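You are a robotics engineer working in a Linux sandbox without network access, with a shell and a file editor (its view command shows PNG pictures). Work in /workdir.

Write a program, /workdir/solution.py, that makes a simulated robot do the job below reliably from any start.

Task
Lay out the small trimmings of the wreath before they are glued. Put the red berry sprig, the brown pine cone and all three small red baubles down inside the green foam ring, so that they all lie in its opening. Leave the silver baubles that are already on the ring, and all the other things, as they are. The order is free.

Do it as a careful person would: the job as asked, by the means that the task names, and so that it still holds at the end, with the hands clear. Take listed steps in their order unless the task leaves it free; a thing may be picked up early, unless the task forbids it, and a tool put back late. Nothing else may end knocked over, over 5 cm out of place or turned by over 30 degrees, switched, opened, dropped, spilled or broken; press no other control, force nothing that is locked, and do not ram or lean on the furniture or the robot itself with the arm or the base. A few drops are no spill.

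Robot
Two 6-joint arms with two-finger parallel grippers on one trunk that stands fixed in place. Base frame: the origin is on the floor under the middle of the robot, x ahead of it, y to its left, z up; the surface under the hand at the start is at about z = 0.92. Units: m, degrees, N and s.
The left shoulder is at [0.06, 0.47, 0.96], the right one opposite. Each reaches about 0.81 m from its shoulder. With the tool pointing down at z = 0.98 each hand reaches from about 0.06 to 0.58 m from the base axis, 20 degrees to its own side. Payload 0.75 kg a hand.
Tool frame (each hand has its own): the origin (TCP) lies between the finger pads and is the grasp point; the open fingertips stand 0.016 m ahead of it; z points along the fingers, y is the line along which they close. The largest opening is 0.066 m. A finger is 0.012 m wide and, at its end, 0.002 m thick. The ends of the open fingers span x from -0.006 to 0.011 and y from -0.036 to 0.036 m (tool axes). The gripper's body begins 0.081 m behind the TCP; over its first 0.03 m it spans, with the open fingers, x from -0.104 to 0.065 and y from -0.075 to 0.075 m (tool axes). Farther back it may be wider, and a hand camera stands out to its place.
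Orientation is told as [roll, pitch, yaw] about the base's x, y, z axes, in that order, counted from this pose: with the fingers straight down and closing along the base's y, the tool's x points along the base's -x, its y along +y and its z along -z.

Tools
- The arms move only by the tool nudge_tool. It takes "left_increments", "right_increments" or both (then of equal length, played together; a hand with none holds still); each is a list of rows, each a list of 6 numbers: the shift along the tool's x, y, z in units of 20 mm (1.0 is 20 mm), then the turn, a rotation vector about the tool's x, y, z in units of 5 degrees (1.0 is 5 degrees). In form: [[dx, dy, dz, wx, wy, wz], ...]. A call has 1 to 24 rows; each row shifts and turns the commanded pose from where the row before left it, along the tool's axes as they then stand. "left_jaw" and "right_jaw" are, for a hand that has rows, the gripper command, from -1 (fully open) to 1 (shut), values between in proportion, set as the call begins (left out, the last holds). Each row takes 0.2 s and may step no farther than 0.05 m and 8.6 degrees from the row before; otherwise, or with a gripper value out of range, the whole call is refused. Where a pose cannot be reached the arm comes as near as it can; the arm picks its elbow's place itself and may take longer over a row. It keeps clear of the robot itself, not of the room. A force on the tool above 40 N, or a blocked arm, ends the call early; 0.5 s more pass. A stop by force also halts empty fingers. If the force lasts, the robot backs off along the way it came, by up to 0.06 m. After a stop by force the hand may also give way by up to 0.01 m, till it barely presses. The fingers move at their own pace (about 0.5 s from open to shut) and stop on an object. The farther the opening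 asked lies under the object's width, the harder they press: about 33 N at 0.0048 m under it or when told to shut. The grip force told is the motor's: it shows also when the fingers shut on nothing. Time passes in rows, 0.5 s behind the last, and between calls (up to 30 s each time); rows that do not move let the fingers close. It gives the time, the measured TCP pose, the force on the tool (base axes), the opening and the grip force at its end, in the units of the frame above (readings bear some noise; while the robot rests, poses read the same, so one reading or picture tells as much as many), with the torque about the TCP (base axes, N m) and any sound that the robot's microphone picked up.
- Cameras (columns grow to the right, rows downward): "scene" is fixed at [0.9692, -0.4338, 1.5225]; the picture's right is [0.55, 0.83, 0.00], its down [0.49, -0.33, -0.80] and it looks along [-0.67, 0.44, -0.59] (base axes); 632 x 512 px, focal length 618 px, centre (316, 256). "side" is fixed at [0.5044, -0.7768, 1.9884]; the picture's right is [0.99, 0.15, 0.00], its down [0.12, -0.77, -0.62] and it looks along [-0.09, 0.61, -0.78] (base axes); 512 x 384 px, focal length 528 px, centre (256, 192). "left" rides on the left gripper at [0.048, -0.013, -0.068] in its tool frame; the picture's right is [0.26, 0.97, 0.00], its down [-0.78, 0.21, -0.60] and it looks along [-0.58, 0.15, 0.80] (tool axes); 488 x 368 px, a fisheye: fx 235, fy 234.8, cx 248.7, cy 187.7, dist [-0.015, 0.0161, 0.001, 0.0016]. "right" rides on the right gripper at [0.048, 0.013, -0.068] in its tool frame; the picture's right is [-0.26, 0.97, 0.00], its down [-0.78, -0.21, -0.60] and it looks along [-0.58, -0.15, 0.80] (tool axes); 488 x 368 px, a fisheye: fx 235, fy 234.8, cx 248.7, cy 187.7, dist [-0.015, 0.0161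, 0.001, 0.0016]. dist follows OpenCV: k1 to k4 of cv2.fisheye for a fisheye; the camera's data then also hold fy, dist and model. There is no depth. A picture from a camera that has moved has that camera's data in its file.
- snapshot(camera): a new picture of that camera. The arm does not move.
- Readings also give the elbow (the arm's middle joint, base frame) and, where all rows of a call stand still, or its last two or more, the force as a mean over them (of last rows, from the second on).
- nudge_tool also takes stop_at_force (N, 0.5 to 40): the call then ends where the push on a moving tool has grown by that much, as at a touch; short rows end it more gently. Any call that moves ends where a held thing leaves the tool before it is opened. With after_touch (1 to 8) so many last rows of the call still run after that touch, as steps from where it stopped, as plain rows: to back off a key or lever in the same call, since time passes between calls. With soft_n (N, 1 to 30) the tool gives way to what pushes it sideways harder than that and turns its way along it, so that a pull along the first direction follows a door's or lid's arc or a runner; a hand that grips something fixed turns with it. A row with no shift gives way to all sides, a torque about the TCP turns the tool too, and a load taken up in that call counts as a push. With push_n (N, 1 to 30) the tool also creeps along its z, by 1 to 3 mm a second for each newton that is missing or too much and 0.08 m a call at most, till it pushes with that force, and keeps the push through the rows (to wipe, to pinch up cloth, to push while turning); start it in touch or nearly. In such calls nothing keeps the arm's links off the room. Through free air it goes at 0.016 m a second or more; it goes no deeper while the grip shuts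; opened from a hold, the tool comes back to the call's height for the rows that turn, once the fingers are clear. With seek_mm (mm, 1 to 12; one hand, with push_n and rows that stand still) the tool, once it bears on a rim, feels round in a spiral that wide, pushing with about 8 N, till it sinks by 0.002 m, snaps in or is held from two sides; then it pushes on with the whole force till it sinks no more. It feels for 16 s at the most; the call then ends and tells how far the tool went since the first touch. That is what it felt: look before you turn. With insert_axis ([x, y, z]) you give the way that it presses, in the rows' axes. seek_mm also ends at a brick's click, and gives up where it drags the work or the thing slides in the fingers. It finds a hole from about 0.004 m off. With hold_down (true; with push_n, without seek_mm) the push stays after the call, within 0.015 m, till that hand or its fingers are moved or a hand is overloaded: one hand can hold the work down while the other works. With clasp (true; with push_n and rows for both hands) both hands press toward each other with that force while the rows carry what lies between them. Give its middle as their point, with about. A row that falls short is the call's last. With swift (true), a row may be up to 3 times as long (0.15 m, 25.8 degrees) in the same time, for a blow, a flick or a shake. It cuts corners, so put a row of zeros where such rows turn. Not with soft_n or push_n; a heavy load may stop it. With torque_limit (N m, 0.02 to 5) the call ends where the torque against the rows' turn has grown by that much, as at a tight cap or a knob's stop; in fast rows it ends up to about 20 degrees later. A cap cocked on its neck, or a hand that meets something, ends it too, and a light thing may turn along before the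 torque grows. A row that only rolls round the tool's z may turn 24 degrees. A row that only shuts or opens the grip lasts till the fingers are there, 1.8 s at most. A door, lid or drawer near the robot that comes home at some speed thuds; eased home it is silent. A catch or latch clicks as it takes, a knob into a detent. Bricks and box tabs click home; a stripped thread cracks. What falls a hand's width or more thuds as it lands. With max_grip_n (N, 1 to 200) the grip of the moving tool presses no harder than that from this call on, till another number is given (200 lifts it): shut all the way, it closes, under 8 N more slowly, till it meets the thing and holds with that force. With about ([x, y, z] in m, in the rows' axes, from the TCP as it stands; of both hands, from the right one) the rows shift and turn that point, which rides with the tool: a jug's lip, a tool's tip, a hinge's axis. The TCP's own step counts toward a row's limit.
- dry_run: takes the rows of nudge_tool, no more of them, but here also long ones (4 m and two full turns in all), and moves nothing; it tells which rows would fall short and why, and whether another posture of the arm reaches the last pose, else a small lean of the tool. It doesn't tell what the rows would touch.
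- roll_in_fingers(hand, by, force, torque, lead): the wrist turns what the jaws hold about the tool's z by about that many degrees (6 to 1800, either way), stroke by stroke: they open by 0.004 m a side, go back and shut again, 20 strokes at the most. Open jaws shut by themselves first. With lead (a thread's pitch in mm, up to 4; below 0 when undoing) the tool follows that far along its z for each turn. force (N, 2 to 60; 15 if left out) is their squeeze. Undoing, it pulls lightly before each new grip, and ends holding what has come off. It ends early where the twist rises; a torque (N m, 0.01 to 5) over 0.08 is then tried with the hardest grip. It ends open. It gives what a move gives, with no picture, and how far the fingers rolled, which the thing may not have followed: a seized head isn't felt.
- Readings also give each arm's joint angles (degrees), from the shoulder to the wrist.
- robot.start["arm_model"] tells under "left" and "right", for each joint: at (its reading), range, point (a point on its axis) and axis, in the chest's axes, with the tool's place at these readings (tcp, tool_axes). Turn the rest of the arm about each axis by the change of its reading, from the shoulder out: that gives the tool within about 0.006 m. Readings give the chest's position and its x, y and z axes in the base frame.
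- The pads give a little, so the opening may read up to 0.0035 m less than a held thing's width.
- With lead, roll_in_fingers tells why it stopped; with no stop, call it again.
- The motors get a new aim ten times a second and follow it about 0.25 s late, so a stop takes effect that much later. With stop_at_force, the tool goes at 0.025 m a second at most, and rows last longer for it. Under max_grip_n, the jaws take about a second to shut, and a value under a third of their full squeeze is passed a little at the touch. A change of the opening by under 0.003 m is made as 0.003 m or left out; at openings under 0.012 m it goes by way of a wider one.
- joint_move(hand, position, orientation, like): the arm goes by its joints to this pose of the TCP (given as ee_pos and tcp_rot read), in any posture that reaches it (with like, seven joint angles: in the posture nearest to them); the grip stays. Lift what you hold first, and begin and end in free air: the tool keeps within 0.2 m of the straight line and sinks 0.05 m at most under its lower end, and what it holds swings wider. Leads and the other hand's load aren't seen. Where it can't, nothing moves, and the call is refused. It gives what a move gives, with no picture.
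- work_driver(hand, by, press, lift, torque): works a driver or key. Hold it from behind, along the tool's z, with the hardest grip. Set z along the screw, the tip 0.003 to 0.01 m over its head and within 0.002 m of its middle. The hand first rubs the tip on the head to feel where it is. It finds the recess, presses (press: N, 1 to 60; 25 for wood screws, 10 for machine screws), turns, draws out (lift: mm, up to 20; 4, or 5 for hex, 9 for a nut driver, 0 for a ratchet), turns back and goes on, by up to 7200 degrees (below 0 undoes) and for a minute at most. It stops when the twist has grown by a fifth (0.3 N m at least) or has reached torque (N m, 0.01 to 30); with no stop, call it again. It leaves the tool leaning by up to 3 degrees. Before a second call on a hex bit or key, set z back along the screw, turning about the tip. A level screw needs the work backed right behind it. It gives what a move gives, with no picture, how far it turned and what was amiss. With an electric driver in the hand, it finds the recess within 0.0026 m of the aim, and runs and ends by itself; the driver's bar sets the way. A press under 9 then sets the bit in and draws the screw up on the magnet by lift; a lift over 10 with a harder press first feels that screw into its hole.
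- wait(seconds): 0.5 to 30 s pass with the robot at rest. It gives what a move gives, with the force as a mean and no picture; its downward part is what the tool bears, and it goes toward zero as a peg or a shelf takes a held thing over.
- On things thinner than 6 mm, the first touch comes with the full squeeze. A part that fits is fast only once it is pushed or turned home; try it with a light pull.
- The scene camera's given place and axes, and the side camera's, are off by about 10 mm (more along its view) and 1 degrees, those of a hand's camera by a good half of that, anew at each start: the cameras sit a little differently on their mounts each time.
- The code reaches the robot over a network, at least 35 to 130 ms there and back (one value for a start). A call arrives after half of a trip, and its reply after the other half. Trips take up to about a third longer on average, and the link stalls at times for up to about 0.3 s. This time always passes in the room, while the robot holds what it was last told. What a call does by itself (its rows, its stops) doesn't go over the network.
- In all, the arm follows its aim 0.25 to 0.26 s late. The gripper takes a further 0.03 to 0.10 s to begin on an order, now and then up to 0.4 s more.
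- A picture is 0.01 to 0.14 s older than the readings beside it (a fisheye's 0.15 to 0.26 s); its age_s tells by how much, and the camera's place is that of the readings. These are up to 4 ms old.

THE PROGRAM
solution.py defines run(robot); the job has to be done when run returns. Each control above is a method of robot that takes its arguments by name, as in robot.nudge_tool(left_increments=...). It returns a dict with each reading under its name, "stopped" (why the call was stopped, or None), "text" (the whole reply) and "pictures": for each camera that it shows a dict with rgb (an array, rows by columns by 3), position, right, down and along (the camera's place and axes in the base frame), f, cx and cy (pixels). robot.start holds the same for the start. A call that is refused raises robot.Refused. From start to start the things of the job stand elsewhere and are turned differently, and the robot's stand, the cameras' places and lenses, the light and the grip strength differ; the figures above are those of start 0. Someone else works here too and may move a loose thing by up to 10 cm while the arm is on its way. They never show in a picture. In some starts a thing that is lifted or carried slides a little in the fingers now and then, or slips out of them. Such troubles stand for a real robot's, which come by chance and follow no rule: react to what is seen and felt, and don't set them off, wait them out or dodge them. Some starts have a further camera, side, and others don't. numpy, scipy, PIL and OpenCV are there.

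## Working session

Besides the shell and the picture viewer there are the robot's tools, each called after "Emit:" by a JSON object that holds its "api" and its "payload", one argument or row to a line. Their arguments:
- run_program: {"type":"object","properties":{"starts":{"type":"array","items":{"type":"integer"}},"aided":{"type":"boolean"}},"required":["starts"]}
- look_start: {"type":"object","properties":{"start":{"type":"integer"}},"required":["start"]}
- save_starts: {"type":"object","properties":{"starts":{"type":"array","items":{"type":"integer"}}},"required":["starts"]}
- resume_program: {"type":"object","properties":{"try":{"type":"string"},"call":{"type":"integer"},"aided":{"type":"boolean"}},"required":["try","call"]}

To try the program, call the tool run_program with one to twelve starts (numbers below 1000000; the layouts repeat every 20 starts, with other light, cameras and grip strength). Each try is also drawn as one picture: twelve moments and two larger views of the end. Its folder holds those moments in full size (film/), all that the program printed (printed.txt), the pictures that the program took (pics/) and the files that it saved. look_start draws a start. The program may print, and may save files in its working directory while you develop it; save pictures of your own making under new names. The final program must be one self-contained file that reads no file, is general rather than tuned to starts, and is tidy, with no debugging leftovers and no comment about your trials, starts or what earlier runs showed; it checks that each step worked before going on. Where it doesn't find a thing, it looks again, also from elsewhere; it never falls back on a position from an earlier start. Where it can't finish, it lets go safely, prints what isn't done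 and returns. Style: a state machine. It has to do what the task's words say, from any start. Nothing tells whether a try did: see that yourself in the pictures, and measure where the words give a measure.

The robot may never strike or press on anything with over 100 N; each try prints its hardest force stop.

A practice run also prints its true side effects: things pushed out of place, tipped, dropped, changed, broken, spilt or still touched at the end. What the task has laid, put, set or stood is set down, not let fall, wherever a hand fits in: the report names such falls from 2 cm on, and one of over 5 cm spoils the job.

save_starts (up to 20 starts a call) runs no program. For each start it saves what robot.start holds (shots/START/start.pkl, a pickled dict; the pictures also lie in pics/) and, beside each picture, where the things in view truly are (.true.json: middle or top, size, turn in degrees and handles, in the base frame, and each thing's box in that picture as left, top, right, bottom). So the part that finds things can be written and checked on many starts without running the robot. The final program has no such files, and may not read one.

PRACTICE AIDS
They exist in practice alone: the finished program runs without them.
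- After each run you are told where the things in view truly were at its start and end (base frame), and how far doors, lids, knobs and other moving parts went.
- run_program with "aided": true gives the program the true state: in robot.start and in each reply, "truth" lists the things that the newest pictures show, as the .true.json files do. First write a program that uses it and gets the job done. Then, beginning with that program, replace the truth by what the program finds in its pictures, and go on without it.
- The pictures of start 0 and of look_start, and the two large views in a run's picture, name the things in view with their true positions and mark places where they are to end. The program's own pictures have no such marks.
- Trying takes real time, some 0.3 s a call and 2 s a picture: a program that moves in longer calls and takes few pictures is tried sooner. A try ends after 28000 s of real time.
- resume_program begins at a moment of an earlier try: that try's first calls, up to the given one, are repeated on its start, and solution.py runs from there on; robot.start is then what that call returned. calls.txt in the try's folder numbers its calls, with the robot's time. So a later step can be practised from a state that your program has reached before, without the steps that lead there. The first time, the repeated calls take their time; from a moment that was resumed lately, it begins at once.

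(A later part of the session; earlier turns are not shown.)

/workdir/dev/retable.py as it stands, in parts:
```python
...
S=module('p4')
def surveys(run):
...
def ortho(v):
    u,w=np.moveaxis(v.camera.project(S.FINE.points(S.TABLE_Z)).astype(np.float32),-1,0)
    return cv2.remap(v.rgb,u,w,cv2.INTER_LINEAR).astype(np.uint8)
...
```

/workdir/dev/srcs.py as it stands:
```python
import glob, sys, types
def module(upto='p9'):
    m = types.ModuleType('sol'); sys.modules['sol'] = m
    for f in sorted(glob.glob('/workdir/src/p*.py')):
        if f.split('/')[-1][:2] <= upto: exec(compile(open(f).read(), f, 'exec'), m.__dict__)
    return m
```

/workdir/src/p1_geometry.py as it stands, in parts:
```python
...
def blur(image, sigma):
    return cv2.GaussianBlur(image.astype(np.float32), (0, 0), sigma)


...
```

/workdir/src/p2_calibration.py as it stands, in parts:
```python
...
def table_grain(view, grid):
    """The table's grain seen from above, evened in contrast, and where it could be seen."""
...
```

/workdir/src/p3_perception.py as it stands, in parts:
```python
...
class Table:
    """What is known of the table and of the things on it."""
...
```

```bash
cd /workdir
cd dev; cat > agree.py <<'E'
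from retable import *
ims=[]
for run in sys.argv[1:]:
    links,cal,SV,other=surveys(run); V=SV[0]; t=S.Table(V,cal)
    grains, seen = np.moveaxis(np.array([S.table_grain(view, S.FINE) for view in V]), 1, 0)
    energy = (grains ** 2).sum(0)
    ag = S.blur(grains.sum(0) ** 2 - energy, 5) / (S.blur(np.maximum(seen.sum(0) - 1, 0) * energy, 5) + 0.05)
    im=ortho(V[0]); cv2.drawContours(im,cv2.findContours((ag>.25).astype(np.uint8),1,1)[0],-1,(0,255,255),1)
    ims.append(np.hstack([im[:330,100:800],cv2.applyColorMap(np.clip(ag*255,0,255).astype(np.uint8),cv2.COLORMAP_TURBO)[:330,100:800,::-1]]))
cv2.imwrite('a.png',np.vstack(ims)[...,::-1])
E
python3 agree.py 009_start7 009_start5 009_start13 009_start0
```

```text
(no output)
```

View /workdir/dev/a.png

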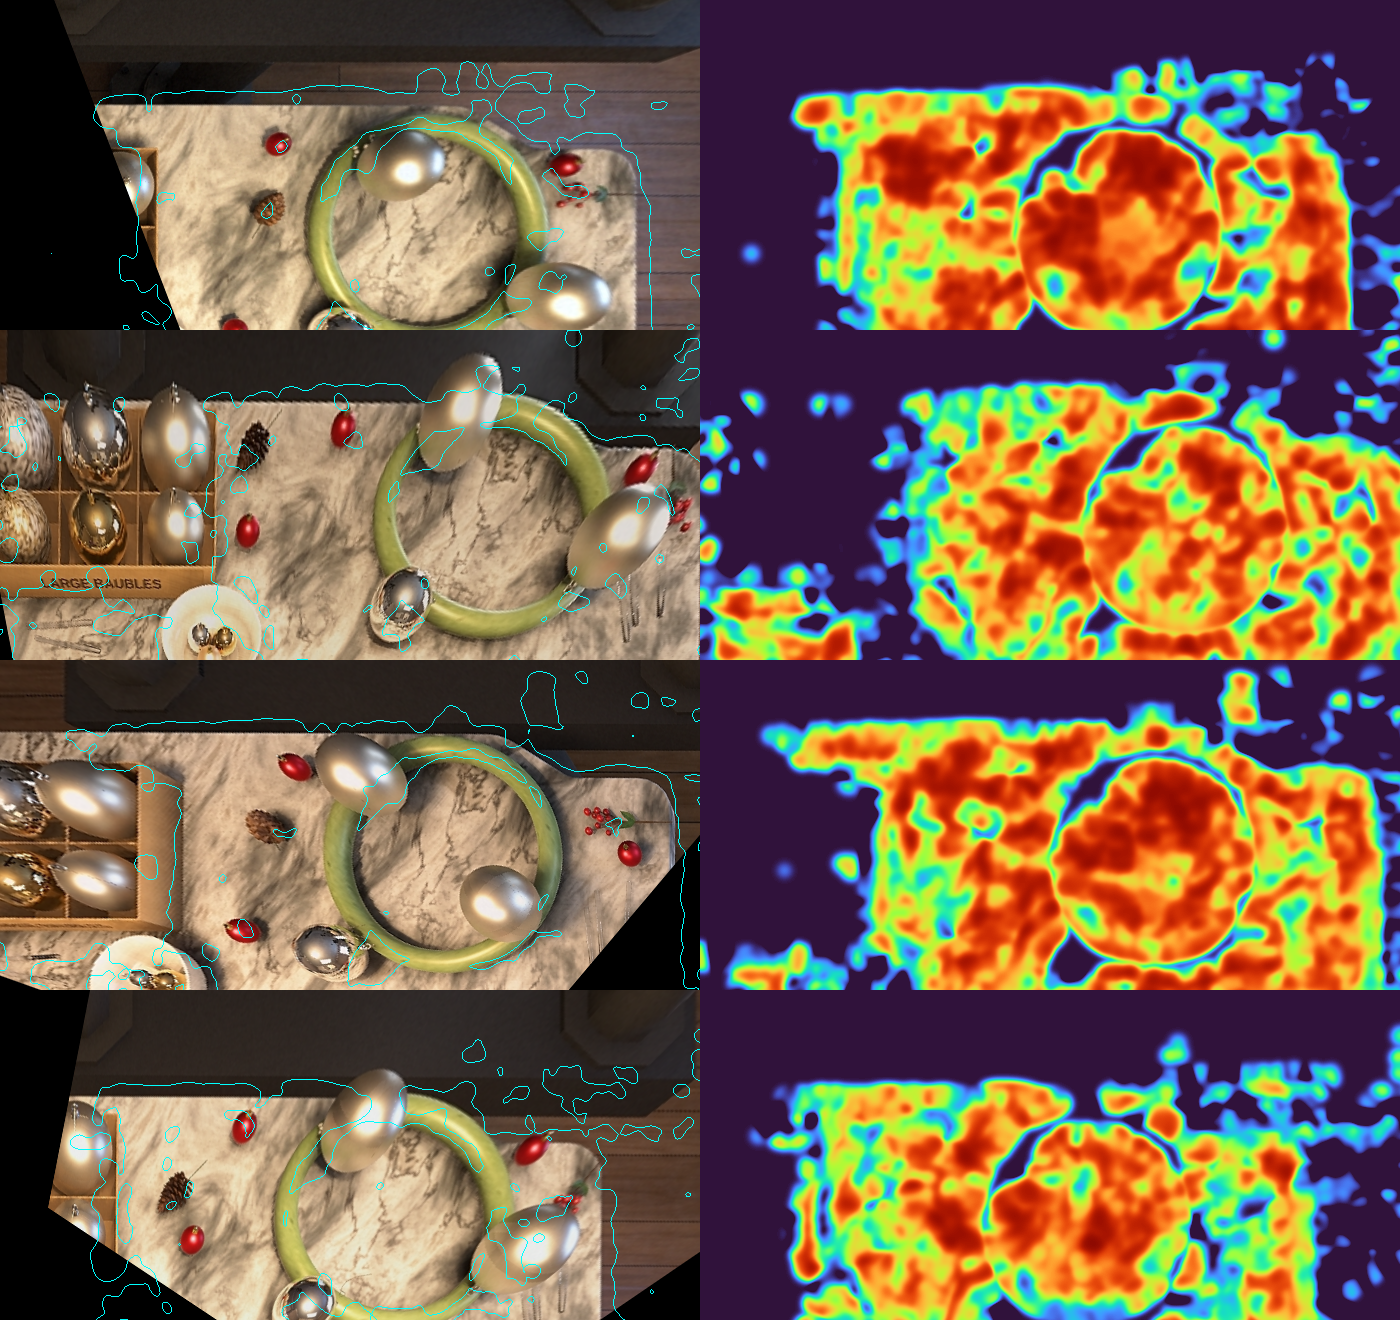

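```bash
cd /workdir && ls && cat build.sh && wc -l src/* && cat src/p1_geometry.py src/p2_calibration.py
```

```text
build.sh
dev
pics
runs
shots
solution.py
src
start0
#!/bin/bash
# usage: build.sh [dev]   (lines ending in #DEV are dropped from the clean build)
cd /workdir
if [ "$1" = dev ]; then cat src/p[1-6]_*.py dev/logtail.py > solution.py; else cat src/p[1-6]_*.py | grep -v '#DEV$' > solution.py; fi
python3 -c "import solution" && wc -l solution.py
  211 src/p1_geometry.py
  257 src/p2_calibration.py
  366 src/p3_perception.py
  328 src/p4_planner.py
   96 src/p5_rig.py
  233 src/p6_job.py
 1491 total
"""Lay the berry sprig, the pine cone and the three red baubles inside the foam ring.

The hands first survey the table. Matching the table's grain between all pictures calibrates
the cameras and the arms, so that things and hands are known in one frame. Each trimming is then
found, taken, carried and set down by a plan that keeps the hand clear of everything else.
"""
from dataclasses import dataclass
from enum import Enum, auto

import cv2
import numpy as np
from scipy import ndimage
from scipy.optimize import least_squares, minimize
from scipy.spatial.transform import Rotation

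HANDS = ("left", "right")
TABLE_Z = 0.92
UP = np.array([0.0, 0.0, 1.0])
TOOL_DOWN = np.diag([-1.0, 1.0, -1.0])
PAD = np.array([0.0025, 0.0, 0.0])          # middle of the finger pads, tool frame
TIP_Z = 0.016
FULL_OPENING = 0.066


# ---------------------------------------------------------------------------- geometry

def unit(v):
    return v / (np.linalg.norm(v, axis=-1, keepdims=True) + 1e-12)


def norm(v):
    return np.linalg.norm(v, axis=-1)


def wrap(angle):
    return (angle + np.pi) % (2 * np.pi) - np.pi


def heading(angle):
    """Level unit vector(s) at the given angle(s) from the base's x."""
    return np.stack([np.cos(angle), np.sin(angle), np.zeros_like(angle)], -1)


def turn(rotvec):
    return Rotation.from_rotvec(rotvec).as_matrix()


def blur(image, sigma):
    return cv2.GaussianBlur(image.astype(np.float32), (0, 0), sigma)


def sample(image, uv, outside=0.0):
    """Bilinear look-up of a one-channel picture at pixel positions of any shape."""
    return ndimage.map_coordinates(image, [uv[..., 1], uv[..., 0]], order=1, cval=outside)


def axes_of(pose):
    """Tool axes of pose(s) [x, y, z, lean x, lean y, yaw]: the hand, pointing down, is turned
    by yaw, and its fingers then lean toward the lean vector by that vector's length."""
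    pose = np.asarray(pose)
    flat = pose.reshape(-1, 6)
    lean = np.stack([flat[:, 4], -flat[:, 3], np.zeros(len(flat))], -1)
    axes = turn(lean) @ turn(flat[:, 5:] * UP) @ TOOL_DOWN
    return axes.reshape(pose.shape[:-1] + (3, 3))


def pose_of(position, axes, near_yaw):
    """Inverse of axes_of, with the yaw taken within half a turn of near_yaw."""
    along = axes[:, 2]
    lean = unit(along[:2]) * np.arccos(np.clip(-along[2], -1, 1))
    level = turn([-lean[1], lean[0], 0.0]) @ axes @ TOOL_DOWN
    yaw = near_yaw + wrap(np.arctan2(level[1, 0], level[0, 0]) - near_yaw)
    return np.r_[position, lean, yaw]


def read_tool(reply, hand):
    axes = Rotation.from_euler("xyz", reply[hand + "_tcp_rot"], degrees=True).as_matrix()
    return np.array(reply[hand + "_ee_pos"], float), axes @ TOOL_DOWN


class Linkage:
    """The arm's geometry, elbow up."""

    def __init__(self, start, hand):
        model = start["arm_model"][hand]
        shoulder, elbow, wrist = (np.array(model["point"][i]) for i in (1, 3, 5))
        self.shoulder = shoulder + start["chest position"]
        self.side = np.sign(self.shoulder[1])
        self.upper, self.fore = norm(elbow - shoulder), norm(wrist - elbow)
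        self.hand = norm(np.array(model["tcp"]) - wrist)
        self.reach = self.upper + self.fore

    def joints(self, position, axes):
        """Elbow and wrist for tool pose(s)."""
        wrist = position - self.hand * axes[..., 2]
        span = np.minimum(norm(wrist - self.shoulder), self.reach)[..., None]
        out = unit(wrist - self.shoulder)
        rise = unit(UP - out * out[..., 2:])
        base = (span ** 2 + self.upper ** 2 - self.fore ** 2) / (2 * span)
        height = np.sqrt(np.maximum(self.upper ** 2 - base ** 2, 0))
        return self.shoulder + base * out + height * rise, wrist

    def screws(self, position, axes):
        """Axis and a point on it for each of the six joints."""
        elbow, wrist = self.joints(position, axes)
        level = unit(np.cross(UP, wrist - self.shoulder))
        forearm = unit(wrist - elbow)
        return [(UP, self.shoulder), (level, self.shoulder), (level, elbow), (forearm, wrist),
                (unit(np.cross(forearm, axes[:, 2])), wrist), (axes[:, 2], wrist)]

    def elevation(self, position, axes):
        """The shoulder joint's angle: how steeply the upper arm rises."""
        elbow, wrist = self.joints(position, axes)
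        return np.arctan2(elbow[2] - self.shoulder[2], (elbow - self.shoulder) @ heading(self.bearing(wrist)))

    def elevated(self, position, axes, angle):
        """The tool's pose once the shoulder alone has risen by that angle."""
        rotation = turn(-angle * self.screws(position, axes)[1][0])
        return self.shoulder + rotation @ (position - self.shoulder), rotation @ axes

    def bearing(self, point):
        offset = point[..., :2] - self.shoulder[:2]
        return np.arctan2(offset[..., 1], offset[..., 0])

    def pull_in(self, position, axes, spare):
        """Shift position(s) level toward the shoulder till that much reach is to spare."""
        offset = position - self.hand * axes[..., 2] - self.shoulder
        room = np.sqrt(np.maximum((self.reach - spare) ** 2 - offset[..., 2] ** 2, 0.01))
        excess = np.maximum(norm(offset[..., :2]) - room, 0)
        return position - excess[..., None] * unit(offset * [1, 1, 0])


class Camera:
    """A pinhole or fisheye lens at a place; the axes' columns are right, down and along."""

    def __init__(self, lens, position, axes):
        self.lens, self.position, self.axes = lens, position, axes
        self.focal = np.array([lens["f"], lens.get("fy", lens["f"])])
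        self.centre = np.array([lens["cx"], lens["cy"]])
        self.dist = lens.get("dist")

    def _stretch(self, angle):
        k, square = self.dist, angle * angle
        return 1 + square * (k[0] + square * (k[1] + square * (k[2] + square * k[3])))

    def project(self, points):
        local = (points - self.position) @ self.axes
        if self.dist is None:
            flat = local[..., :2] / np.maximum(local[..., 2:], 1e-3)
        else:
            radius = np.hypot(local[..., 0], local[..., 1]) + 1e-12
            angle = np.arctan2(radius, local[..., 2])
            flat = local[..., :2] * (angle * self._stretch(angle) / radius)[..., None]
        return flat * self.focal + self.centre

    def local_rays(self, uv):
        flat = (uv - self.centre) / self.focal
        if self.dist is None:
            return unit(np.concatenate([flat, np.ones_like(flat[..., :1])], -1))
        radius = norm(flat)[..., None]
        angle = radius
        for _ in range(5):
            angle = radius / self._stretch(angle)
        return np.concatenate([unit(flat) * np.sin(angle), np.cos(angle)], -1)

    def land(self, local_rays, height):
        """Where rays, given in the camera's axes, meet a level plane."""
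        rays = local_rays @ self.axes.T
        return self.position + rays * (height - self.position[2]) / np.minimum(rays[..., 2:], -1e-3)

    def hit(self, uv, height):
        return self.land(self.local_rays(uv), height)

    def spokes(self, centres, shape, count):
        """Vectors from the centre(s) of an ellipsoid to its outline as seen from here.

        The shape is the matrix that turns a unit sphere into the ellipsoid."""
        offset = (centres - self.position) @ np.linalg.inv(shape).T
        across = unit(np.cross(offset, self.axes[:, 1]))[..., None, :]
        angle = np.arange(count)[:, None] * 2 * np.pi / count
        spokes = across * np.cos(angle) + np.cross(unit(offset)[..., None, :], across) * np.sin(angle)
        return spokes @ shape.T / np.sqrt(np.maximum(1 - norm(offset) ** -2.0, 0.05))[..., None, None]


class Grid:
    """Square cells over the part of the table that the arms can work on."""
    LOW, HIGH = np.array([0.15, -0.72]), np.array([0.95, 0.66])

    def __init__(self, step):
        self.step = step
        x, y = (np.arange(low, high, step) for low, high in zip(self.LOW, self.HIGH))
        self.xy = np.stack(np.meshgrid(x, y, indexing="ij"), -1)
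        self.shape = self.xy.shape[:2]

    def points(self, height):
        return np.dstack([self.xy, np.full(self.shape, height)])

    def look_up(self, values, points):
        index = np.rint((points[..., :2] - self.LOW) / self.step).astype(int)
        return values[np.clip(index[..., 0], 0, self.shape[0] - 1),
                      np.clip(index[..., 1], 0, self.shape[1] - 1)]


COARSE, FINE = Grid(0.003), Grid(0.0015)


def finger_corners(opening, side):
    """Corners of one finger's convex hull in the tool frame."""
    return np.array([[PAD[0] + x, side * (opening / 2 + y), z]
                     for half, thick, z in ((0.006, 0.002, TIP_Z), (0.029, 0.028, -0.048))
                     for x in (-half, half) for y in (0.0, thick)])


# ---------------------------------------------------------------------------- calibration

class View:
    """One picture, with the readings that belong to it."""

    def __init__(self, name, picture, reply, links):
        self.name, self.lens = name, picture
        self.rgb = picture["rgb"].astype(np.float32)
        left, _, right = np.linalg.svd(np.array([picture[k] for k in ("right", "down", "along")]).T)
        self.told = Camera(picture, np.array(picture["position"], float), left @ right)
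        self.on_hand = name in HANDS
        if self.on_hand:
            self.opening = reply[name + "_grip_width"]
            self.tool = position, axes = read_tool(reply, name)
            self.screws = links[name].screws(position, axes)
            self.mount = Camera(picture, axes.T @ (self.told.position - position), axes.T @ self.told.axes)
        self.camera = self.told
        self.clear = np.ones(self.rgb.shape[:2], np.float32)     # 0 where the table is hidden


def table_grain(view, grid):
    """The table's grain seen from above, evened in contrast, and where it could be seen."""
    red, green = view.rgb[..., 0], view.rgb[..., 1]
    plain = ((view.rgb.max(-1) > 70) & (view.rgb.min(-1) < 250)
             & (red < 1.5 * green) & (green < 1.02 * red + 5))
    plain = cv2.erode((plain * view.clear).astype(np.uint8), np.ones((3, 3)))
    points = grid.points(TABLE_Z)
    u, v = np.moveaxis(view.camera.project(points).astype(np.float32), -1, 0)
    steep = unit(points - view.camera.position)[..., 2] < -0.35
    seen = (cv2.remap(plain, u, v, cv2.INTER_NEAREST) * steep).astype(np.float32)
    smoothing = (0.8 if view.on_hand else 0.4) * grid.step / FINE.step
    shade = cv2.remap(blur(np.log(view.rgb.mean(-1) + 8), smoothing), u, v, cv2.INTER_LINEAR)

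    def mean(values, sigma):
        return blur(values * seen, sigma) / (blur(seen, sigma) + 1e-3)

    grain = mean(shade, 0.9) - mean(shade, 5)
    return grain / np.sqrt(mean(grain ** 2, 8) + 0.015 ** 2) * seen, seen


def match_grain(first, second, grid, search, half=12):
    """Pairs of table points at which two views show the same patch of grain."""
    (patches, seen), (target, target_seen) = table_grain(first, grid), table_grain(second, grid)
    usable = (cv2.blur(seen, (2 * half + 1,) * 2) > 0.7) & (target_seen > 0)
    span = int(round(search / grid.step))
    edge, stride = half + span, int(round(0.018 / grid.step))
    target = np.pad(target, span)
    here, there = [], []
    for i in range(half, grid.shape[0] - half, stride):
        for j in range(half, grid.shape[1] - half, stride):
            if not usable[i, j]:
                continue
            fit = cv2.matchTemplate(target[i - half:i + edge + span + 1, j - half:j + edge + span + 1],
                                    patches[i - half:i + half + 1, j - half:j + half + 1],
                                    cv2.TM_CCORR_NORMED)
            _, best, _, (b, a) = cv2.minMaxLoc(fit)
            if best < 0.5 or min(a, b) == 0 or max(a, b) == 2 * span:
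                continue
            sides = np.array([[fit[a - 1, b], fit[a + 1, b]], [fit[a, b - 1], fit[a, b + 1]]])
            fraction = (sides[:, 1] - sides[:, 0]) / (2 * (2 * best - sides.sum(1)) + 1e-9)
            here.append(grid.xy[i, j])
            there.append(grid.xy[i, j] + grid.step * (np.array([a, b]) - span + fraction))
    if len(here) < 10:
        return None
    here, there = np.array(here), np.array(there)
    _, agree = cv2.findHomography(here, there, cv2.RANSAC, 1.2 * grid.step)
    if agree is None or agree.sum() < max(10, 0.15 * len(here)):
        return None
    keep = agree.ravel() > 0
    return [np.c_[points[keep], np.full(keep.sum(), TABLE_Z)] for points in (here, there)]


def finger_outline():
    """Points on the open fingers' outline, each with one along the edge and one outside it."""
    rows = []
    for side in (-1, 1):
        front = np.array([0.0074, side * FULL_OPENING / 2, 0.015])
        back = front - [0.0098, 0, 0]
        edges = ((front, back - front, np.linspace(0.2, 0.8, 5), [0, -side, 0.3]),
                 (back, [-0.373, side * 0.104, -1], np.linspace(0.003, 0.03, 10), [-1, -side, 0]),
                 (front + [0, side * 0.002, 0], [0.191, side * 0.45, -1],
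                  np.linspace(0.002, 0.024, 10), [1, 0, 0.5]))
        for origin, way, steps, outward in edges:
            for step in steps:
                point = origin + step * np.array(way)
                rows.append([point, point + 1e-3 * unit(np.array(way)), point + 1e-3 * np.array(outward)])
    return np.array(rows)


def find_mount_shift(views):
    """How far a hand's camera sits from its told place, from where the open fingers appear."""
    bright = np.max([view.rgb.mean(-1) for view in views], 0)
    outline, camera = finger_outline(), views[0].mount

    def edge_of(shift):
        point, along, outside = np.moveaxis(camera.project(outline - shift[..., None, None, :]), -2, 0)
        normal = unit((along - point)[..., ::-1] * [-1, 1])
        return point, normal * np.sign((normal * (outside - point)).sum(-1, keepdims=True))

    steps = np.arange(-0.021, 0.0211, 0.0015)
    shifts = np.stack(np.meshgrid(steps, steps, steps), -1).reshape(-1, 3)
    point, normal = edge_of(shifts)
    shade = blur(np.log(bright + 15), 1.2)
    contrast = sample(shade, point + 3 * normal) - sample(shade, point - 3 * normal)
    shift = shifts[np.clip(contrast, -0.5, 1.2).mean(1).argmax()]
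    across, smooth = np.arange(-6, 6.01, 0.25), blur(bright, 0.7)

    def misfit(trial, found):
        point, normal = edge_of(trial)
        return ((point - found) * normal).sum(1)

    for _ in range(3):
        point, normal = edge_of(shift)
        profile = sample(smooth, point[:, None] + across[:, None] * normal[:, None])
        found = point + across[np.gradient(profile, axis=1).argmax(1), None] * normal
        shift = least_squares(misfit, shift, loss="soft_l1", f_scale=0.5, x_scale=0.01, args=(found,)).x
    return shift


class Calibration:
    """Corrections to the told poses, fitted so that all pictures agree on the table's grain.

    A fixed camera has a shift and a turn. An arm has six joint offsets, a shift of its foot,
    and a shift and a turn of its camera's mount."""
    FIXED_SPREAD = np.array([0.015] * 3 + [0.018] * 3)
    ARM_SPREAD = np.array([0.02] * 3 + [0.05] * 3 + [0.003] * 3 + [0.008] * 3 + [0.009] * 3)

    def __init__(self, links, names):
        self.links = links
        self.spread = {name: self.ARM_SPREAD if name in HANDS else self.FIXED_SPREAD for name in names}
        self.forget()

    def forget(self):
        self.values = {name: np.zeros(len(spread)) for name, spread in self.spread.items()}
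        self.mount_shifts, self.pairs, self.fitted = {}, {}, False

    @staticmethod
    def _bend(position, axes, screws, values):
        turns = turn(np.array([axis for axis, _ in screws]) * values[:6, None])
        for (_, point), matrix in zip(screws[::-1], turns[::-1]):
            position, axes = point + matrix @ (position - point), matrix @ axes
        return position + values[6:9], axes

    def true_tool(self, hand, position, axes):
        """Where the tool is when it reads this pose."""
        return self._bend(position, axes, self.links[hand].screws(position, axes), self.values[hand])

    def reading_for(self, hand, position, axes):
        """What the tool reads when it is at this pose."""
        read_position, read_axes = position, axes
        for _ in range(4):
            at_position, at_axes = self.true_tool(hand, read_position, read_axes)
            read_position, read_axes = read_position + position - at_position, axes @ at_axes.T @ read_axes
        return read_position, read_axes

    def mount(self, view, values=None):
        """A hand's camera in the frame of its tool."""
        values = self.values[view.name] if values is None else values
        return Camera(view.lens, view.mount.position + values[9:12], turn(values[12:]) @ view.mount.axes)

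    def camera(self, view, values):
        if not view.on_hand:
            return Camera(view.lens, view.told.position + values[:3], turn(values[3:]) @ view.told.axes)
        (position, axes), mount = self._bend(*view.tool, view.screws, values), self.mount(view, values)
        return Camera(view.lens, position + axes @ mount.position, axes @ mount.axes)

    def place(self, views):
        for view in views:
            view.camera = self.camera(view, self.values[view.name])

    def link(self, first, second, grid, search):
        """Match two views and keep the matches; returns their number."""
        self.place((first, second))
        points = match_grain(first, second, grid, search)
        if points is None:
            self.pairs.pop((first, second), None)
            return 0
        self.pairs[first, second] = [unit((spots - view.camera.position) @ view.camera.axes)
                                     for view, spots in zip((first, second), points)]
        return len(points[0])

    def see_fingers(self, hand, views):
        self.mount_shifts[hand] = (views[0].mount.position, find_mount_shift(views))

    def _misfits(self, values, names):
        """Gaps between matched table points, for all pairs with a camera among the names."""
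        cameras, gaps = {}, {}
        for views, rays in self.pairs.items():
            if views[0].name in names or views[1].name in names:
                for view in views:
                    if view not in cameras:
                        cameras[view] = self.camera(view, values[view.name])
                spots = [cameras[view].land(ray, TABLE_Z) for view, ray in zip(views, rays)]
                gaps[views] = (spots[0] - spots[1])[:, :2]
        return gaps

    def _priors(self, values):
        rows = [values[name] / spread for name, spread in self.spread.items()]
        tips = PAD + TIP_Z * UP
        for hand, (told, shift) in self.mount_shifts.items():
            fitted = (tips - told - values[hand][9:12]) @ turn(values[hand][12:])
            rows.append((fitted - (tips - told - shift)) / 0.0004)
        return np.concatenate(rows)

    def solve(self, tolerances, names=None):
        """One robust Gauss-Newton step for each tolerance, on the named cameras' corrections."""
        names = names or list(self.values)
        for tolerance in tolerances:
            gaps = self._misfits(self.values, names)
            weights = {views: 1 / np.sqrt((1 + (norm(gap)[:, None] / tolerance) ** 2) ** 2
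                                          * (1 + len(gap) / 30)) / 0.001
                       for views, gap in gaps.items()}

            def stack(values, changed):
                moved = {**gaps, **self._misfits(values, changed)}
                return np.concatenate([(moved[views] * weight).ravel() for views, weight in weights.items()]
                                      + [self._priors(values)])

            now, columns = stack(self.values, ()), []
            for name in names:
                for nudge in np.eye(len(self.values[name])) * 1e-6:
                    columns.append((stack({**self.values, name: self.values[name] + nudge}, (name,)) - now) / 1e-6)
            step = np.linalg.lstsq(np.array(columns).T, -now, rcond=None)[0]
            for name in names:
                count = len(self.values[name])
                self.values[name], step = self.values[name] + step[:count], step[count:]

    def agreeing(self, name):
        """Number of this camera's matches that the corrections explain."""
        return sum(int((norm(gap) < 0.003).sum()) for gap in self._misfits(self.values, (name,)).values())

    def survey(self, views):
        """Fit all corrections to views of the fixed cameras and of both hands, open."""
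        fixed = [view for view in views if not view.on_hand]
        pairs = [(a, b) for a in views for b in fixed if a.on_hand or fixed.index(a) > fixed.index(b)]
        by_hand = {hand: [view for view in views if view.name == hand] for hand in HANDS}
        for hand, own in by_hand.items():
            self.see_fingers(hand, own)
            pairs += list(zip(own[1:], own))
        pairs.append((by_hand["left"][-1], by_hand["right"][-1]))
        for grid, search, tolerances in ((COARSE, 0.09, (1.0, 0.03, 0.01, 0.005, 0.003)),
                                         (FINE, 0.012, (0.005, 0.002, 0.002))):
            for first, second in pairs:
                self.link(first, second, grid, search)
            self.solve(tolerances)
        self.fitted = all(self.agreeing(hand) > 100 for hand in HANDS)
        if not self.fitted:
            self.forget()
        self.place(views)

    def refine(self, view, reference):
        """Improve an arm's corrections with one more picture of its camera."""
        if self.link(view, reference, FINE, 0.009):
            self.solve((0.003,), [view.name])
        self.place([view])
```

```bash
cd /workdir && cat src/p3_perception.py
```

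```text
# ---------------------------------------------------------------------------- perception

@dataclass(frozen=True)
class Kind:
    """A sort of trimming; its frame has its origin at the grasp point and x along its length."""
    name: str
    count: int
    height: float           # of the grasp point over the table
    width: float            # between the fingers
    least_width: float      # under which the fingers are empty
    opening: float          # of the fingers before the grasp
    twist: float            # how far the fingers may be turned from square
    body: tuple             # spheres (x, y, z, radius) that cover it


BAUBLE = Kind("red bauble", 3, 0.0175, 0.035, 0.022, 0.054, np.pi,
              ((0, 0, 0, 0.0175), (0, 0, 0.02, 0.005)))
CONE = Kind("pine cone", 1, 0.019, 0.040, 0.018, 0.062, np.radians(30),
            ((-0.009, 0, 0, 0.02), (0.009, 0, 0, 0.02), (-0.05, 0, 0.012, 0.002), (0.05, 0, 0.012, 0.002)))
SPRIG = Kind("berry sprig", 1, 0.010, 0.025, 0.002, 0.050, np.radians(8),
             ((0, 0, 0, 0.013), (-0.022, 0, 0.002, 0.019), (-0.042, 0, 0.002, 0.015),
              (0.03, 0, -0.003, 0.003), (0.05, 0, -0.004, 0.003), (0.072, 0, -0.005, 0.003)))
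KINDS = (BAUBLE, CONE, SPRIG)


@dataclass(eq=False)
class Trimming:
    kind: Kind
    centre: np.ndarray
    yaw: float = 0.0
    score: float = 1.0
    blur: float = 1.0       # metres to a pixel in the picture that showed it
    relays: int = 0

    def spheres(self):
        body = np.array(self.kind.body)
        return np.c_[self.centre + body[:, :3] @ turn(self.yaw * UP).T, body[:, 3]]

    def turn_from(self, yaw):
        """How far it is turned from that yaw, as far as its shape tells."""
        return {BAUBLE: 0.0, CONE: wrap(2 * (self.yaw - yaw)) / 2, SPRIG: wrap(self.yaw - yaw)}[self.kind]


@dataclass
class Ring:
    centre: np.ndarray
    radius: float
    TUBE = 0.016

    def spheres(self, count=60):
        line = self.centre + self.radius * heading(np.arange(count) * 2 * np.pi / count)
        return np.c_[line, np.full(count, self.TUBE)]

    def encloses(self, thing):
        """Whether the thing lies in the ring's opening; a thin wire may reach over the foam."""
        spheres = thing.spheres()
        spheres = spheres[spheres[:, 3] > 0.0025]
        return (norm(spheres[:, :2] - self.centre[:2]) + spheres[:, 3]).max() < self.radius - self.TUBE + 0.004


def table_pixels(view):
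    """Colours of the picture where the middle of the table lies."""
    cells = COARSE.points(TABLE_Z)[(np.abs(COARSE.xy - [0.55, 0.0]) < [0.25, 0.35]).all(-1)]
    uv = view.camera.project(cells[::3])
    columns, rows = np.rint(uv[sample(view.clear, uv) > 0.99]).astype(int).T
    return view.rgb[rows, columns]


def colour_cast(views):
    """The table's colour in one camera, as logarithms over its green."""
    pixels = np.concatenate([table_pixels(view) for view in views] + [[[200, 175, 145]]])
    pixels = pixels[(pixels.max(1) < 240) & (pixels.min(1) > 70)]
    return np.median(np.log(pixels / pixels[:, 1:2]), 0)


def colours(view, cast):
    """Masks of the red, green and brown pixels, judged against the table's own colour."""
    shade, top = np.log(view.rgb + 8) - cast, view.rgb.max(-1)
    redness, yellowness = shade[..., 0] - shade[..., 1], shade[..., 1] - shade[..., 2]
    dark = view.rgb[..., 1] < 0.56 * np.percentile(np.r_[table_pixels(view)[:, 1], 170], 70)
    red = (redness - 0.7 * np.maximum(yellowness, 0) > 0.46) & (top > 35)
    green = (yellowness - 2 * redness > 0.3) & (redness < -0.02) & (top > 35) & (top < 243)
    brown = (redness + 0.3 * yellowness > 0.15) & dark & ~red
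    return red.astype(np.float32), green.astype(np.float32), brown.astype(np.float32)


def blot(mask, outlines):
    """Zero the mask inside the hull of each outline."""
    for outline in outlines:
        cv2.fillConvexPoly(mask, cv2.convexHull(np.clip(np.rint(outline), -4000, 4000).astype(np.int32)), 0)
    return mask


def sphere_outlines(camera, spheres, margin):
    return [camera.project(sphere[:3] + camera.spokes(sphere[:3], (sphere[3] + margin) * np.eye(3), 20))
            for sphere in spheres if (sphere[:3] - camera.position) @ camera.axes[:, 2] > 0]


def mask_hidden(view, calibration, globes=()):
    """Mark what the hand's own fingers, the lens's rim and the large baubles hide."""
    view.clear[:] = 1
    blot(view.clear, sphere_outlines(view.camera, globes, 0.003))
    if view.on_hand:
        mount = calibration.mount(view)
        for side in (-1, 1):
            corners = finger_corners(view.opening, side)
            edges = corners[:, None, None] + np.linspace(0, 1, 5)[:, None] * (corners - corners[:, None])[:, :, None]
            blot(view.clear, [mount.project(edges.reshape(-1, 3))])
        rows, columns = np.indices(view.clear.shape)
        view.clear[norm(np.dstack([columns, rows]) - mount.centre) > 1.03 * mount.focal[0]] = 0
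        view.clear[:] = cv2.erode(view.clear, np.ones((5, 5)))


def from_above(view, mask, grid, height):
    """A picture's mask, drawn on the grid at that height over the table."""
    points = grid.points(TABLE_Z + height)
    u, v = np.moveaxis(view.camera.project(points).astype(np.float32), -1, 0)
    return cv2.remap(mask, u, v, cv2.INTER_LINEAR) * (unit(points - view.camera.position)[..., 2] < -0.4)


def peaks(points, scores, least, spacing, most=8):
    """Indices of the best scores that lie at least that far from each other."""
    found, scores = [], scores.copy()
    while len(found) < most and len(scores) and scores.max() >= least:
        found.append(scores.argmax())
        scores[norm(points - points[found[-1]]) < spacing] = -np.inf
    return found


def silhouette(view, mask, centres, shape):
    """How well the mask fills the ellipsoid(s) and ends at the outline: 1 at best."""
    spokes = view.camera.spokes(centres, shape, 20)
    means = []
    for scales in ((0.4, 0.7, 0.9), (1.1, 1.3)):
        uv = view.camera.project(centres[:, None, None] + np.array(scales)[:, None, None] * spokes[:, None])
        seen = sample(view.clear, uv)
        means.append(((sample(mask, uv) * seen).sum((1, 2)) / (seen.sum((1, 2)) + 1e-6), seen.mean((1, 2))))
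    (inside, inside_seen), (outside, outside_seen) = means
    return (inside - outside) * np.clip(np.minimum(inside_seen, outside_seen) / 0.6, 0, 1)


def best_spot(points, scores, index, slack=0.08):
    """Middle of the top of the scores' peak at that index."""
    weights = np.maximum(scores - scores[index] + slack, 0) * (norm(points - points[index]) < 0.008)
    return weights @ points / weights.sum()


def find_baubles(view, red):
    points = FINE.points(TABLE_Z + BAUBLE.height)[blur(from_above(view, red, FINE, BAUBLE.height), 4) > 0.45]
    scores = silhouette(view, red, points, BAUBLE.height * np.eye(3))
    return [Trimming(BAUBLE, best_spot(points, scores, index), score=scores[index])
            for index in peaks(points, scores, 0.62, 0.028)]


def find_cones(view, brown):
    brown = cv2.morphologyEx(brown, cv2.MORPH_CLOSE, np.ones((5, 5) if view.on_hand else (3, 3)))
    above = from_above(view, brown * view.clear, COARSE, CONE.height)
    stands_out = (blur(above, 3) - blur(above, 12)).ravel()
    cells, yaws, cones = COARSE.points(TABLE_Z + CONE.height).reshape(-1, 3), np.radians(np.arange(0, 180, 15)), []
    for cell in cells[peaks(cells, stands_out, 0.3, 0.04)]:
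        points = FINE.points(cell[2])[norm(FINE.xy - cell[:2]) < 0.012]
        scores = np.array([silhouette(view, brown, points, turn(yaw * UP) * [0.027, 0.019, 0.019]) for yaw in yaws])
        centre = best_spot(points, scores.max(0), scores.max(0).argmax())
        around = view.camera.project(centre + view.camera.spokes(centre, 0.038 * np.eye(3), 40))
        score = scores.max() - sample(brown * view.clear, around).mean()
        if score > 0.6:
            cones.append(Trimming(CONE, centre, np.angle(scores.max(1) @ np.exp(2j * yaws)) / 2, score))
    return cones


def find_sprigs(view, red, green):
    """A sprig is a loose cluster of red with leaves beside it; it is taken where they are widest."""
    berries, leaves = (from_above(view, mask * view.clear, FINE, SPRIG.height) for mask in (red, green))
    cells, sprigs = FINE.points(TABLE_Z + SPRIG.height).reshape(-1, 3), []
    density, leafiness = blur(berries, 7).ravel(), blur(leaves, 4).ravel()

    def middle(mask, point, radius):
        for _ in range(3):
            near = norm(cells - point) < radius
            weights = mask.ravel()[near] + 1e-9
            point = weights @ cells[near] / weights.sum()
        return point

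    for index in peaks(cells, density, 0.1, 0.04):
        cluster = middle(berries, cells[index], 0.028)
        beside = leafiness * (np.abs(norm(cells - cluster) - 0.04) < 0.012)
        if beside.max() > 0.15 and density[index] < 0.8:
            foliage = middle(leaves, cells[beside.argmax()], 0.02)
            yaw = np.arctan2(*(foliage - cluster)[1::-1])
            score = min(1.0, 3 * density[index], 2 * beside.max())
            sprigs.append(Trimming(SPRIG, foliage - 0.005 * heading(yaw), yaw, score))
    return sprigs


def find_trimmings(view, cast, ring):
    red, green, brown = colours(view, cast)
    baubles = find_baubles(view, red)
    for bauble in baubles:
        outlines = sphere_outlines(view.camera, bauble.spheres(), 0.004)
        blot(red, outlines)
        blot(brown, outlines)
    blot(green, sphere_outlines(view.camera, ring.spheres(), 0.007))
    found = baubles + find_cones(view, brown) + find_sprigs(view, red, green)
    for thing in found:
        thing.blur = norm(thing.centre - view.camera.position) / view.camera.focal[0]
    return found


def find_ring(views, casts):
    """The circle on which the views' green lies, or None."""
    greens = [from_above(view, colours(view, casts[view.name])[1] * view.clear, COARSE, Ring.TUBE) for view in views]
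    green = np.sum(greens, 0) / np.maximum(np.sum([from_above(view, view.clear, COARSE, Ring.TUBE)
                                                   for view in views], 0), 1)
    distance = COARSE.step * np.hypot(*np.mgrid[-75:76, -75:76])
    best, circle = 0.25, None
    for radius in np.arange(0.11, 0.21, 0.006):
        band = np.abs(distance - radius) < 0.01
        votes = cv2.filter2D(green, -1, (band / band.sum()).astype(np.float32), borderType=cv2.BORDER_CONSTANT)
        if votes.max() > best:
            best, circle = votes.max(), np.r_[COARSE.xy.reshape(-1, 2)[votes.argmax()], radius]
    if circle is None:
        return None
    for _ in range(3):
        near = np.abs(norm(COARSE.xy - circle[:2]) - circle[2]) < 0.03
        circle = least_squares(lambda c: (norm(COARSE.xy[near] - c[:2]) - c[2]) * green[near], circle).x
    return Ring(np.r_[circle[:2], TABLE_Z + Ring.TUBE], circle[2])


def edge_directions(view, tolerance):
    """Thin edges as vectors of their doubled angle, so that opposite edges agree, spread sideways."""
    shade = 1000 * blur(np.log(view.rgb + 20), 1.0)
    across, down = np.gradient(shade, axis=1), np.gradient(shade, axis=0)
    edges = cv2.Canny(across.astype(np.int16), down.astype(np.int16), 10, 25, L2gradient=True) > 0
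    doubled = ((across + 1j * down) ** 2).sum(-1)
    sigma = tolerance * view.camera.focal[0] / (view.camera.position[2] - TABLE_Z)
    field = doubled / (np.abs(doubled) + 30 ** 2) * edges * view.clear * 2.5 * sigma
    return blur(field.real, sigma) + 1j * blur(field.imag, sigma)


def roundness(views, fields, centres, radius):
    """How well edges follow the outline of sphere(s) in all the views."""
    total, seen = 0.0, 0.0
    for view, edges in zip(views, fields):
        uv = view.camera.project(centres[:, None] + view.camera.spokes(centres, radius * np.eye(3), 24))
        outward = unit(uv - uv.mean(1, keepdims=True)) @ [1, 1j]
        total += (sample(edges, uv) * outward.conj() ** 2).real.mean(1)
        seen += sample(view.clear, uv).mean(1)
    return total / (seen + 1.5)


def find_globes(views):
    """The large baubles, as rows of (x, y, z, radius)."""
    rough, sharp = ([edge_directions(view, tolerance) for view in views] for tolerance in (0.004, 0.0015))
    cells = COARSE.xy[::3, ::3].reshape(-1, 2)
    spheres, scores = [], []
    for radius in (0.039, 0.048):
        for lift in (0.003, 0.016, 0.029):
            centres = np.c_[cells, np.full(len(cells), TABLE_Z + radius + lift)]
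            spheres.append(np.c_[centres, np.full(len(cells), radius)])
            scores.append(roundness(views, rough, centres, radius))
    spheres, scores, fits = np.concatenate(spheres), np.concatenate(scores), []
    for sphere in spheres[peaks(spheres, scores, 0.06, 0.04, most=24)]:
        fits.append(minimize(lambda s: -roundness(views, sharp, s[None, :3], s[3])[0], sphere, method="Nelder-Mead",
                             options=dict(initial_simplex=sphere + 0.004 * np.eye(5, 4), xatol=5e-4, maxfev=120)))
    spheres, scores = np.array([fit.x for fit in fits]).reshape(-1, 4), np.array([-fit.fun for fit in fits])
    return spheres[peaks(spheres, scores, 0.31, 0.06, most=24)]


def disc(radius):
    size = 2 * int(round(radius / FINE.step)) + 1
    return cv2.getStructuringElement(cv2.MORPH_ELLIPSE, (size, size))


def map_table(views, known):
    """Masks of the table's top, and of the clutter on it besides the known spheres.

    The top is bare where the views agree on its grain."""
    for view in views:
        blot(view.clear, sphere_outlines(view.camera, known, 0.003))
    grains, seen = np.moveaxis(np.array([table_grain(view, FINE) for view in views]), 1, 0)
    energy = (grains ** 2).sum(0)
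    agreement = blur(grains.sum(0) ** 2 - energy, 5) / (blur(np.maximum(seen.sum(0) - 1, 0) * energy, 5) + 0.05)
    bare = cv2.morphologyEx((agreement > 0.25).astype(np.uint8), cv2.MORPH_OPEN, disc(0.009))
    for sphere in known:
        bare[norm(FINE.xy - sphere[:2]) < sphere[3] + 0.012] = 1
    labels, _ = ndimage.label(cv2.morphologyEx(bare, cv2.MORPH_CLOSE, disc(0.009)))
    largest = labels == np.bincount(labels.ravel(), bare.ravel()).argmax()
    top = cv2.erode(1 - blot(np.ones_like(bare), [np.argwhere(largest)[:, ::-1]]), disc(0.018))
    return top, cv2.morphologyEx(top & ~bare & 1, cv2.MORPH_OPEN, disc(0.021))


def best_supported(sightings, kind):
    """The places of this kind on which the most pictures agree, each as its sharpest one saw it."""
    own = [thing for thing in sightings if thing.kind is kind]
    centres = np.array([thing.centre for thing in own]).reshape(-1, 3)
    agree = norm(centres[:, None] - centres) < (0.005 if kind is BAUBLE else 0.008)
    support = agree @ np.maximum([thing.score - 0.5 for thing in own], 0.05)
    return [max((thing for thing, near in zip(own, agree[index]) if near),
                key=lambda thing: thing.score ** 4 / thing.blur)
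            for index in peaks(centres, support, 0.25, 0.028, kind.count)]


class Table:
    """What is known of the table and of the things on it."""
    CLUTTER_HEIGHT = 0.052

    def __init__(self, views, calibration):
        self.calibration = calibration
        for view in views:
            mask_hidden(view, calibration)
        self.globes = find_globes(views)
        for view in views:
            mask_hidden(view, calibration, self.globes)
        self.casts = {name: colour_cast([view for view in views if view.name == name])
                      for name in calibration.values}
        self.ring = find_ring(views, self.casts)
        if self.ring is None:
            return
        sightings = [thing for view in views for thing in self.sightings(view)]
        self.things = [thing for kind in KINDS for thing in best_supported(sightings, kind)]
        self.fixtures = np.vstack([self.ring.spheres(), self.globes])
        self.top, clutter = map_table(views, np.vstack([self.fixtures, self.spheres()]))
        clutter[norm(FINE.xy - self.ring.centre[:2]) < self.ring.radius + 0.04] = 0
        for globe in self.globes[norm(self.globes[:, :2] - self.ring.centre[:2]) > self.ring.radius + 0.1]:
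            clutter[norm(FINE.xy - globe[:2]) < globe[3] + 0.016] = 1       # the box that holds it
        cells = FINE.xy[::8, ::8][cv2.erode(clutter, disc(0.009))[::8, ::8] > 0]
        self.clutter = np.c_[cells, np.tile([TABLE_Z + self.CLUTTER_HEIGHT - 0.012, 0.012], (len(cells), 1))]

    def spheres(self, without=()):
        """The trimmings as spheres."""
        return np.vstack([np.zeros((0, 4))] + [thing.spheres() for thing in self.things if thing not in without])

    def sightings(self, view):
        mask_hidden(view, self.calibration, self.globes)
        return find_trimmings(view, self.casts[view.name], self.ring)

    def outside(self):
        return [thing for thing in self.things if not self.ring.encloses(thing)]

    def ring_moved(self, view):
        mask_hidden(view, self.calibration, self.globes)
        ring = find_ring([view], self.casts)
        return ring is not None and norm(ring.centre - self.ring.centre) > 0.015

    def shows(self, view, thing):
        """Whether the view would show the thing plainly if it lay where it was last seen."""
        uv = view.camera.project(thing.centre + view.camera.spokes(thing.centre, 0.022 * np.eye(3), 12))
        return view.on_hand and norm(thing.centre - view.camera.position) < 0.35 and sample(view.clear, uv).min() > 0.99

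    def update(self, view):
        """Follow the trimmings in a new picture; returns those that it shows."""
        sightings, seen = self.sightings(view), []
        for reach, least in ((0.02, 0.0), (0.13, 0.7)):
            for thing in self.things:
                near = [other for other in sightings if other.kind is thing.kind and other.score > least
                        and norm(other.centre - thing.centre) < reach]
                if thing not in seen and near and (reach < 0.03 or self.shows(view, thing)):
                    other = max(near, key=lambda other: other.score)
                    sightings.remove(other)
                    seen.append(thing)
                    if other.blur < 1.5 * thing.blur or norm(other.centre - thing.centre) > 0.01:
                        thing.centre, thing.yaw, thing.blur = other.centre, other.yaw, other.blur
        self.things = [thing for thing in self.things if thing in seen or not self.shows(view, thing)]
        return seen
```

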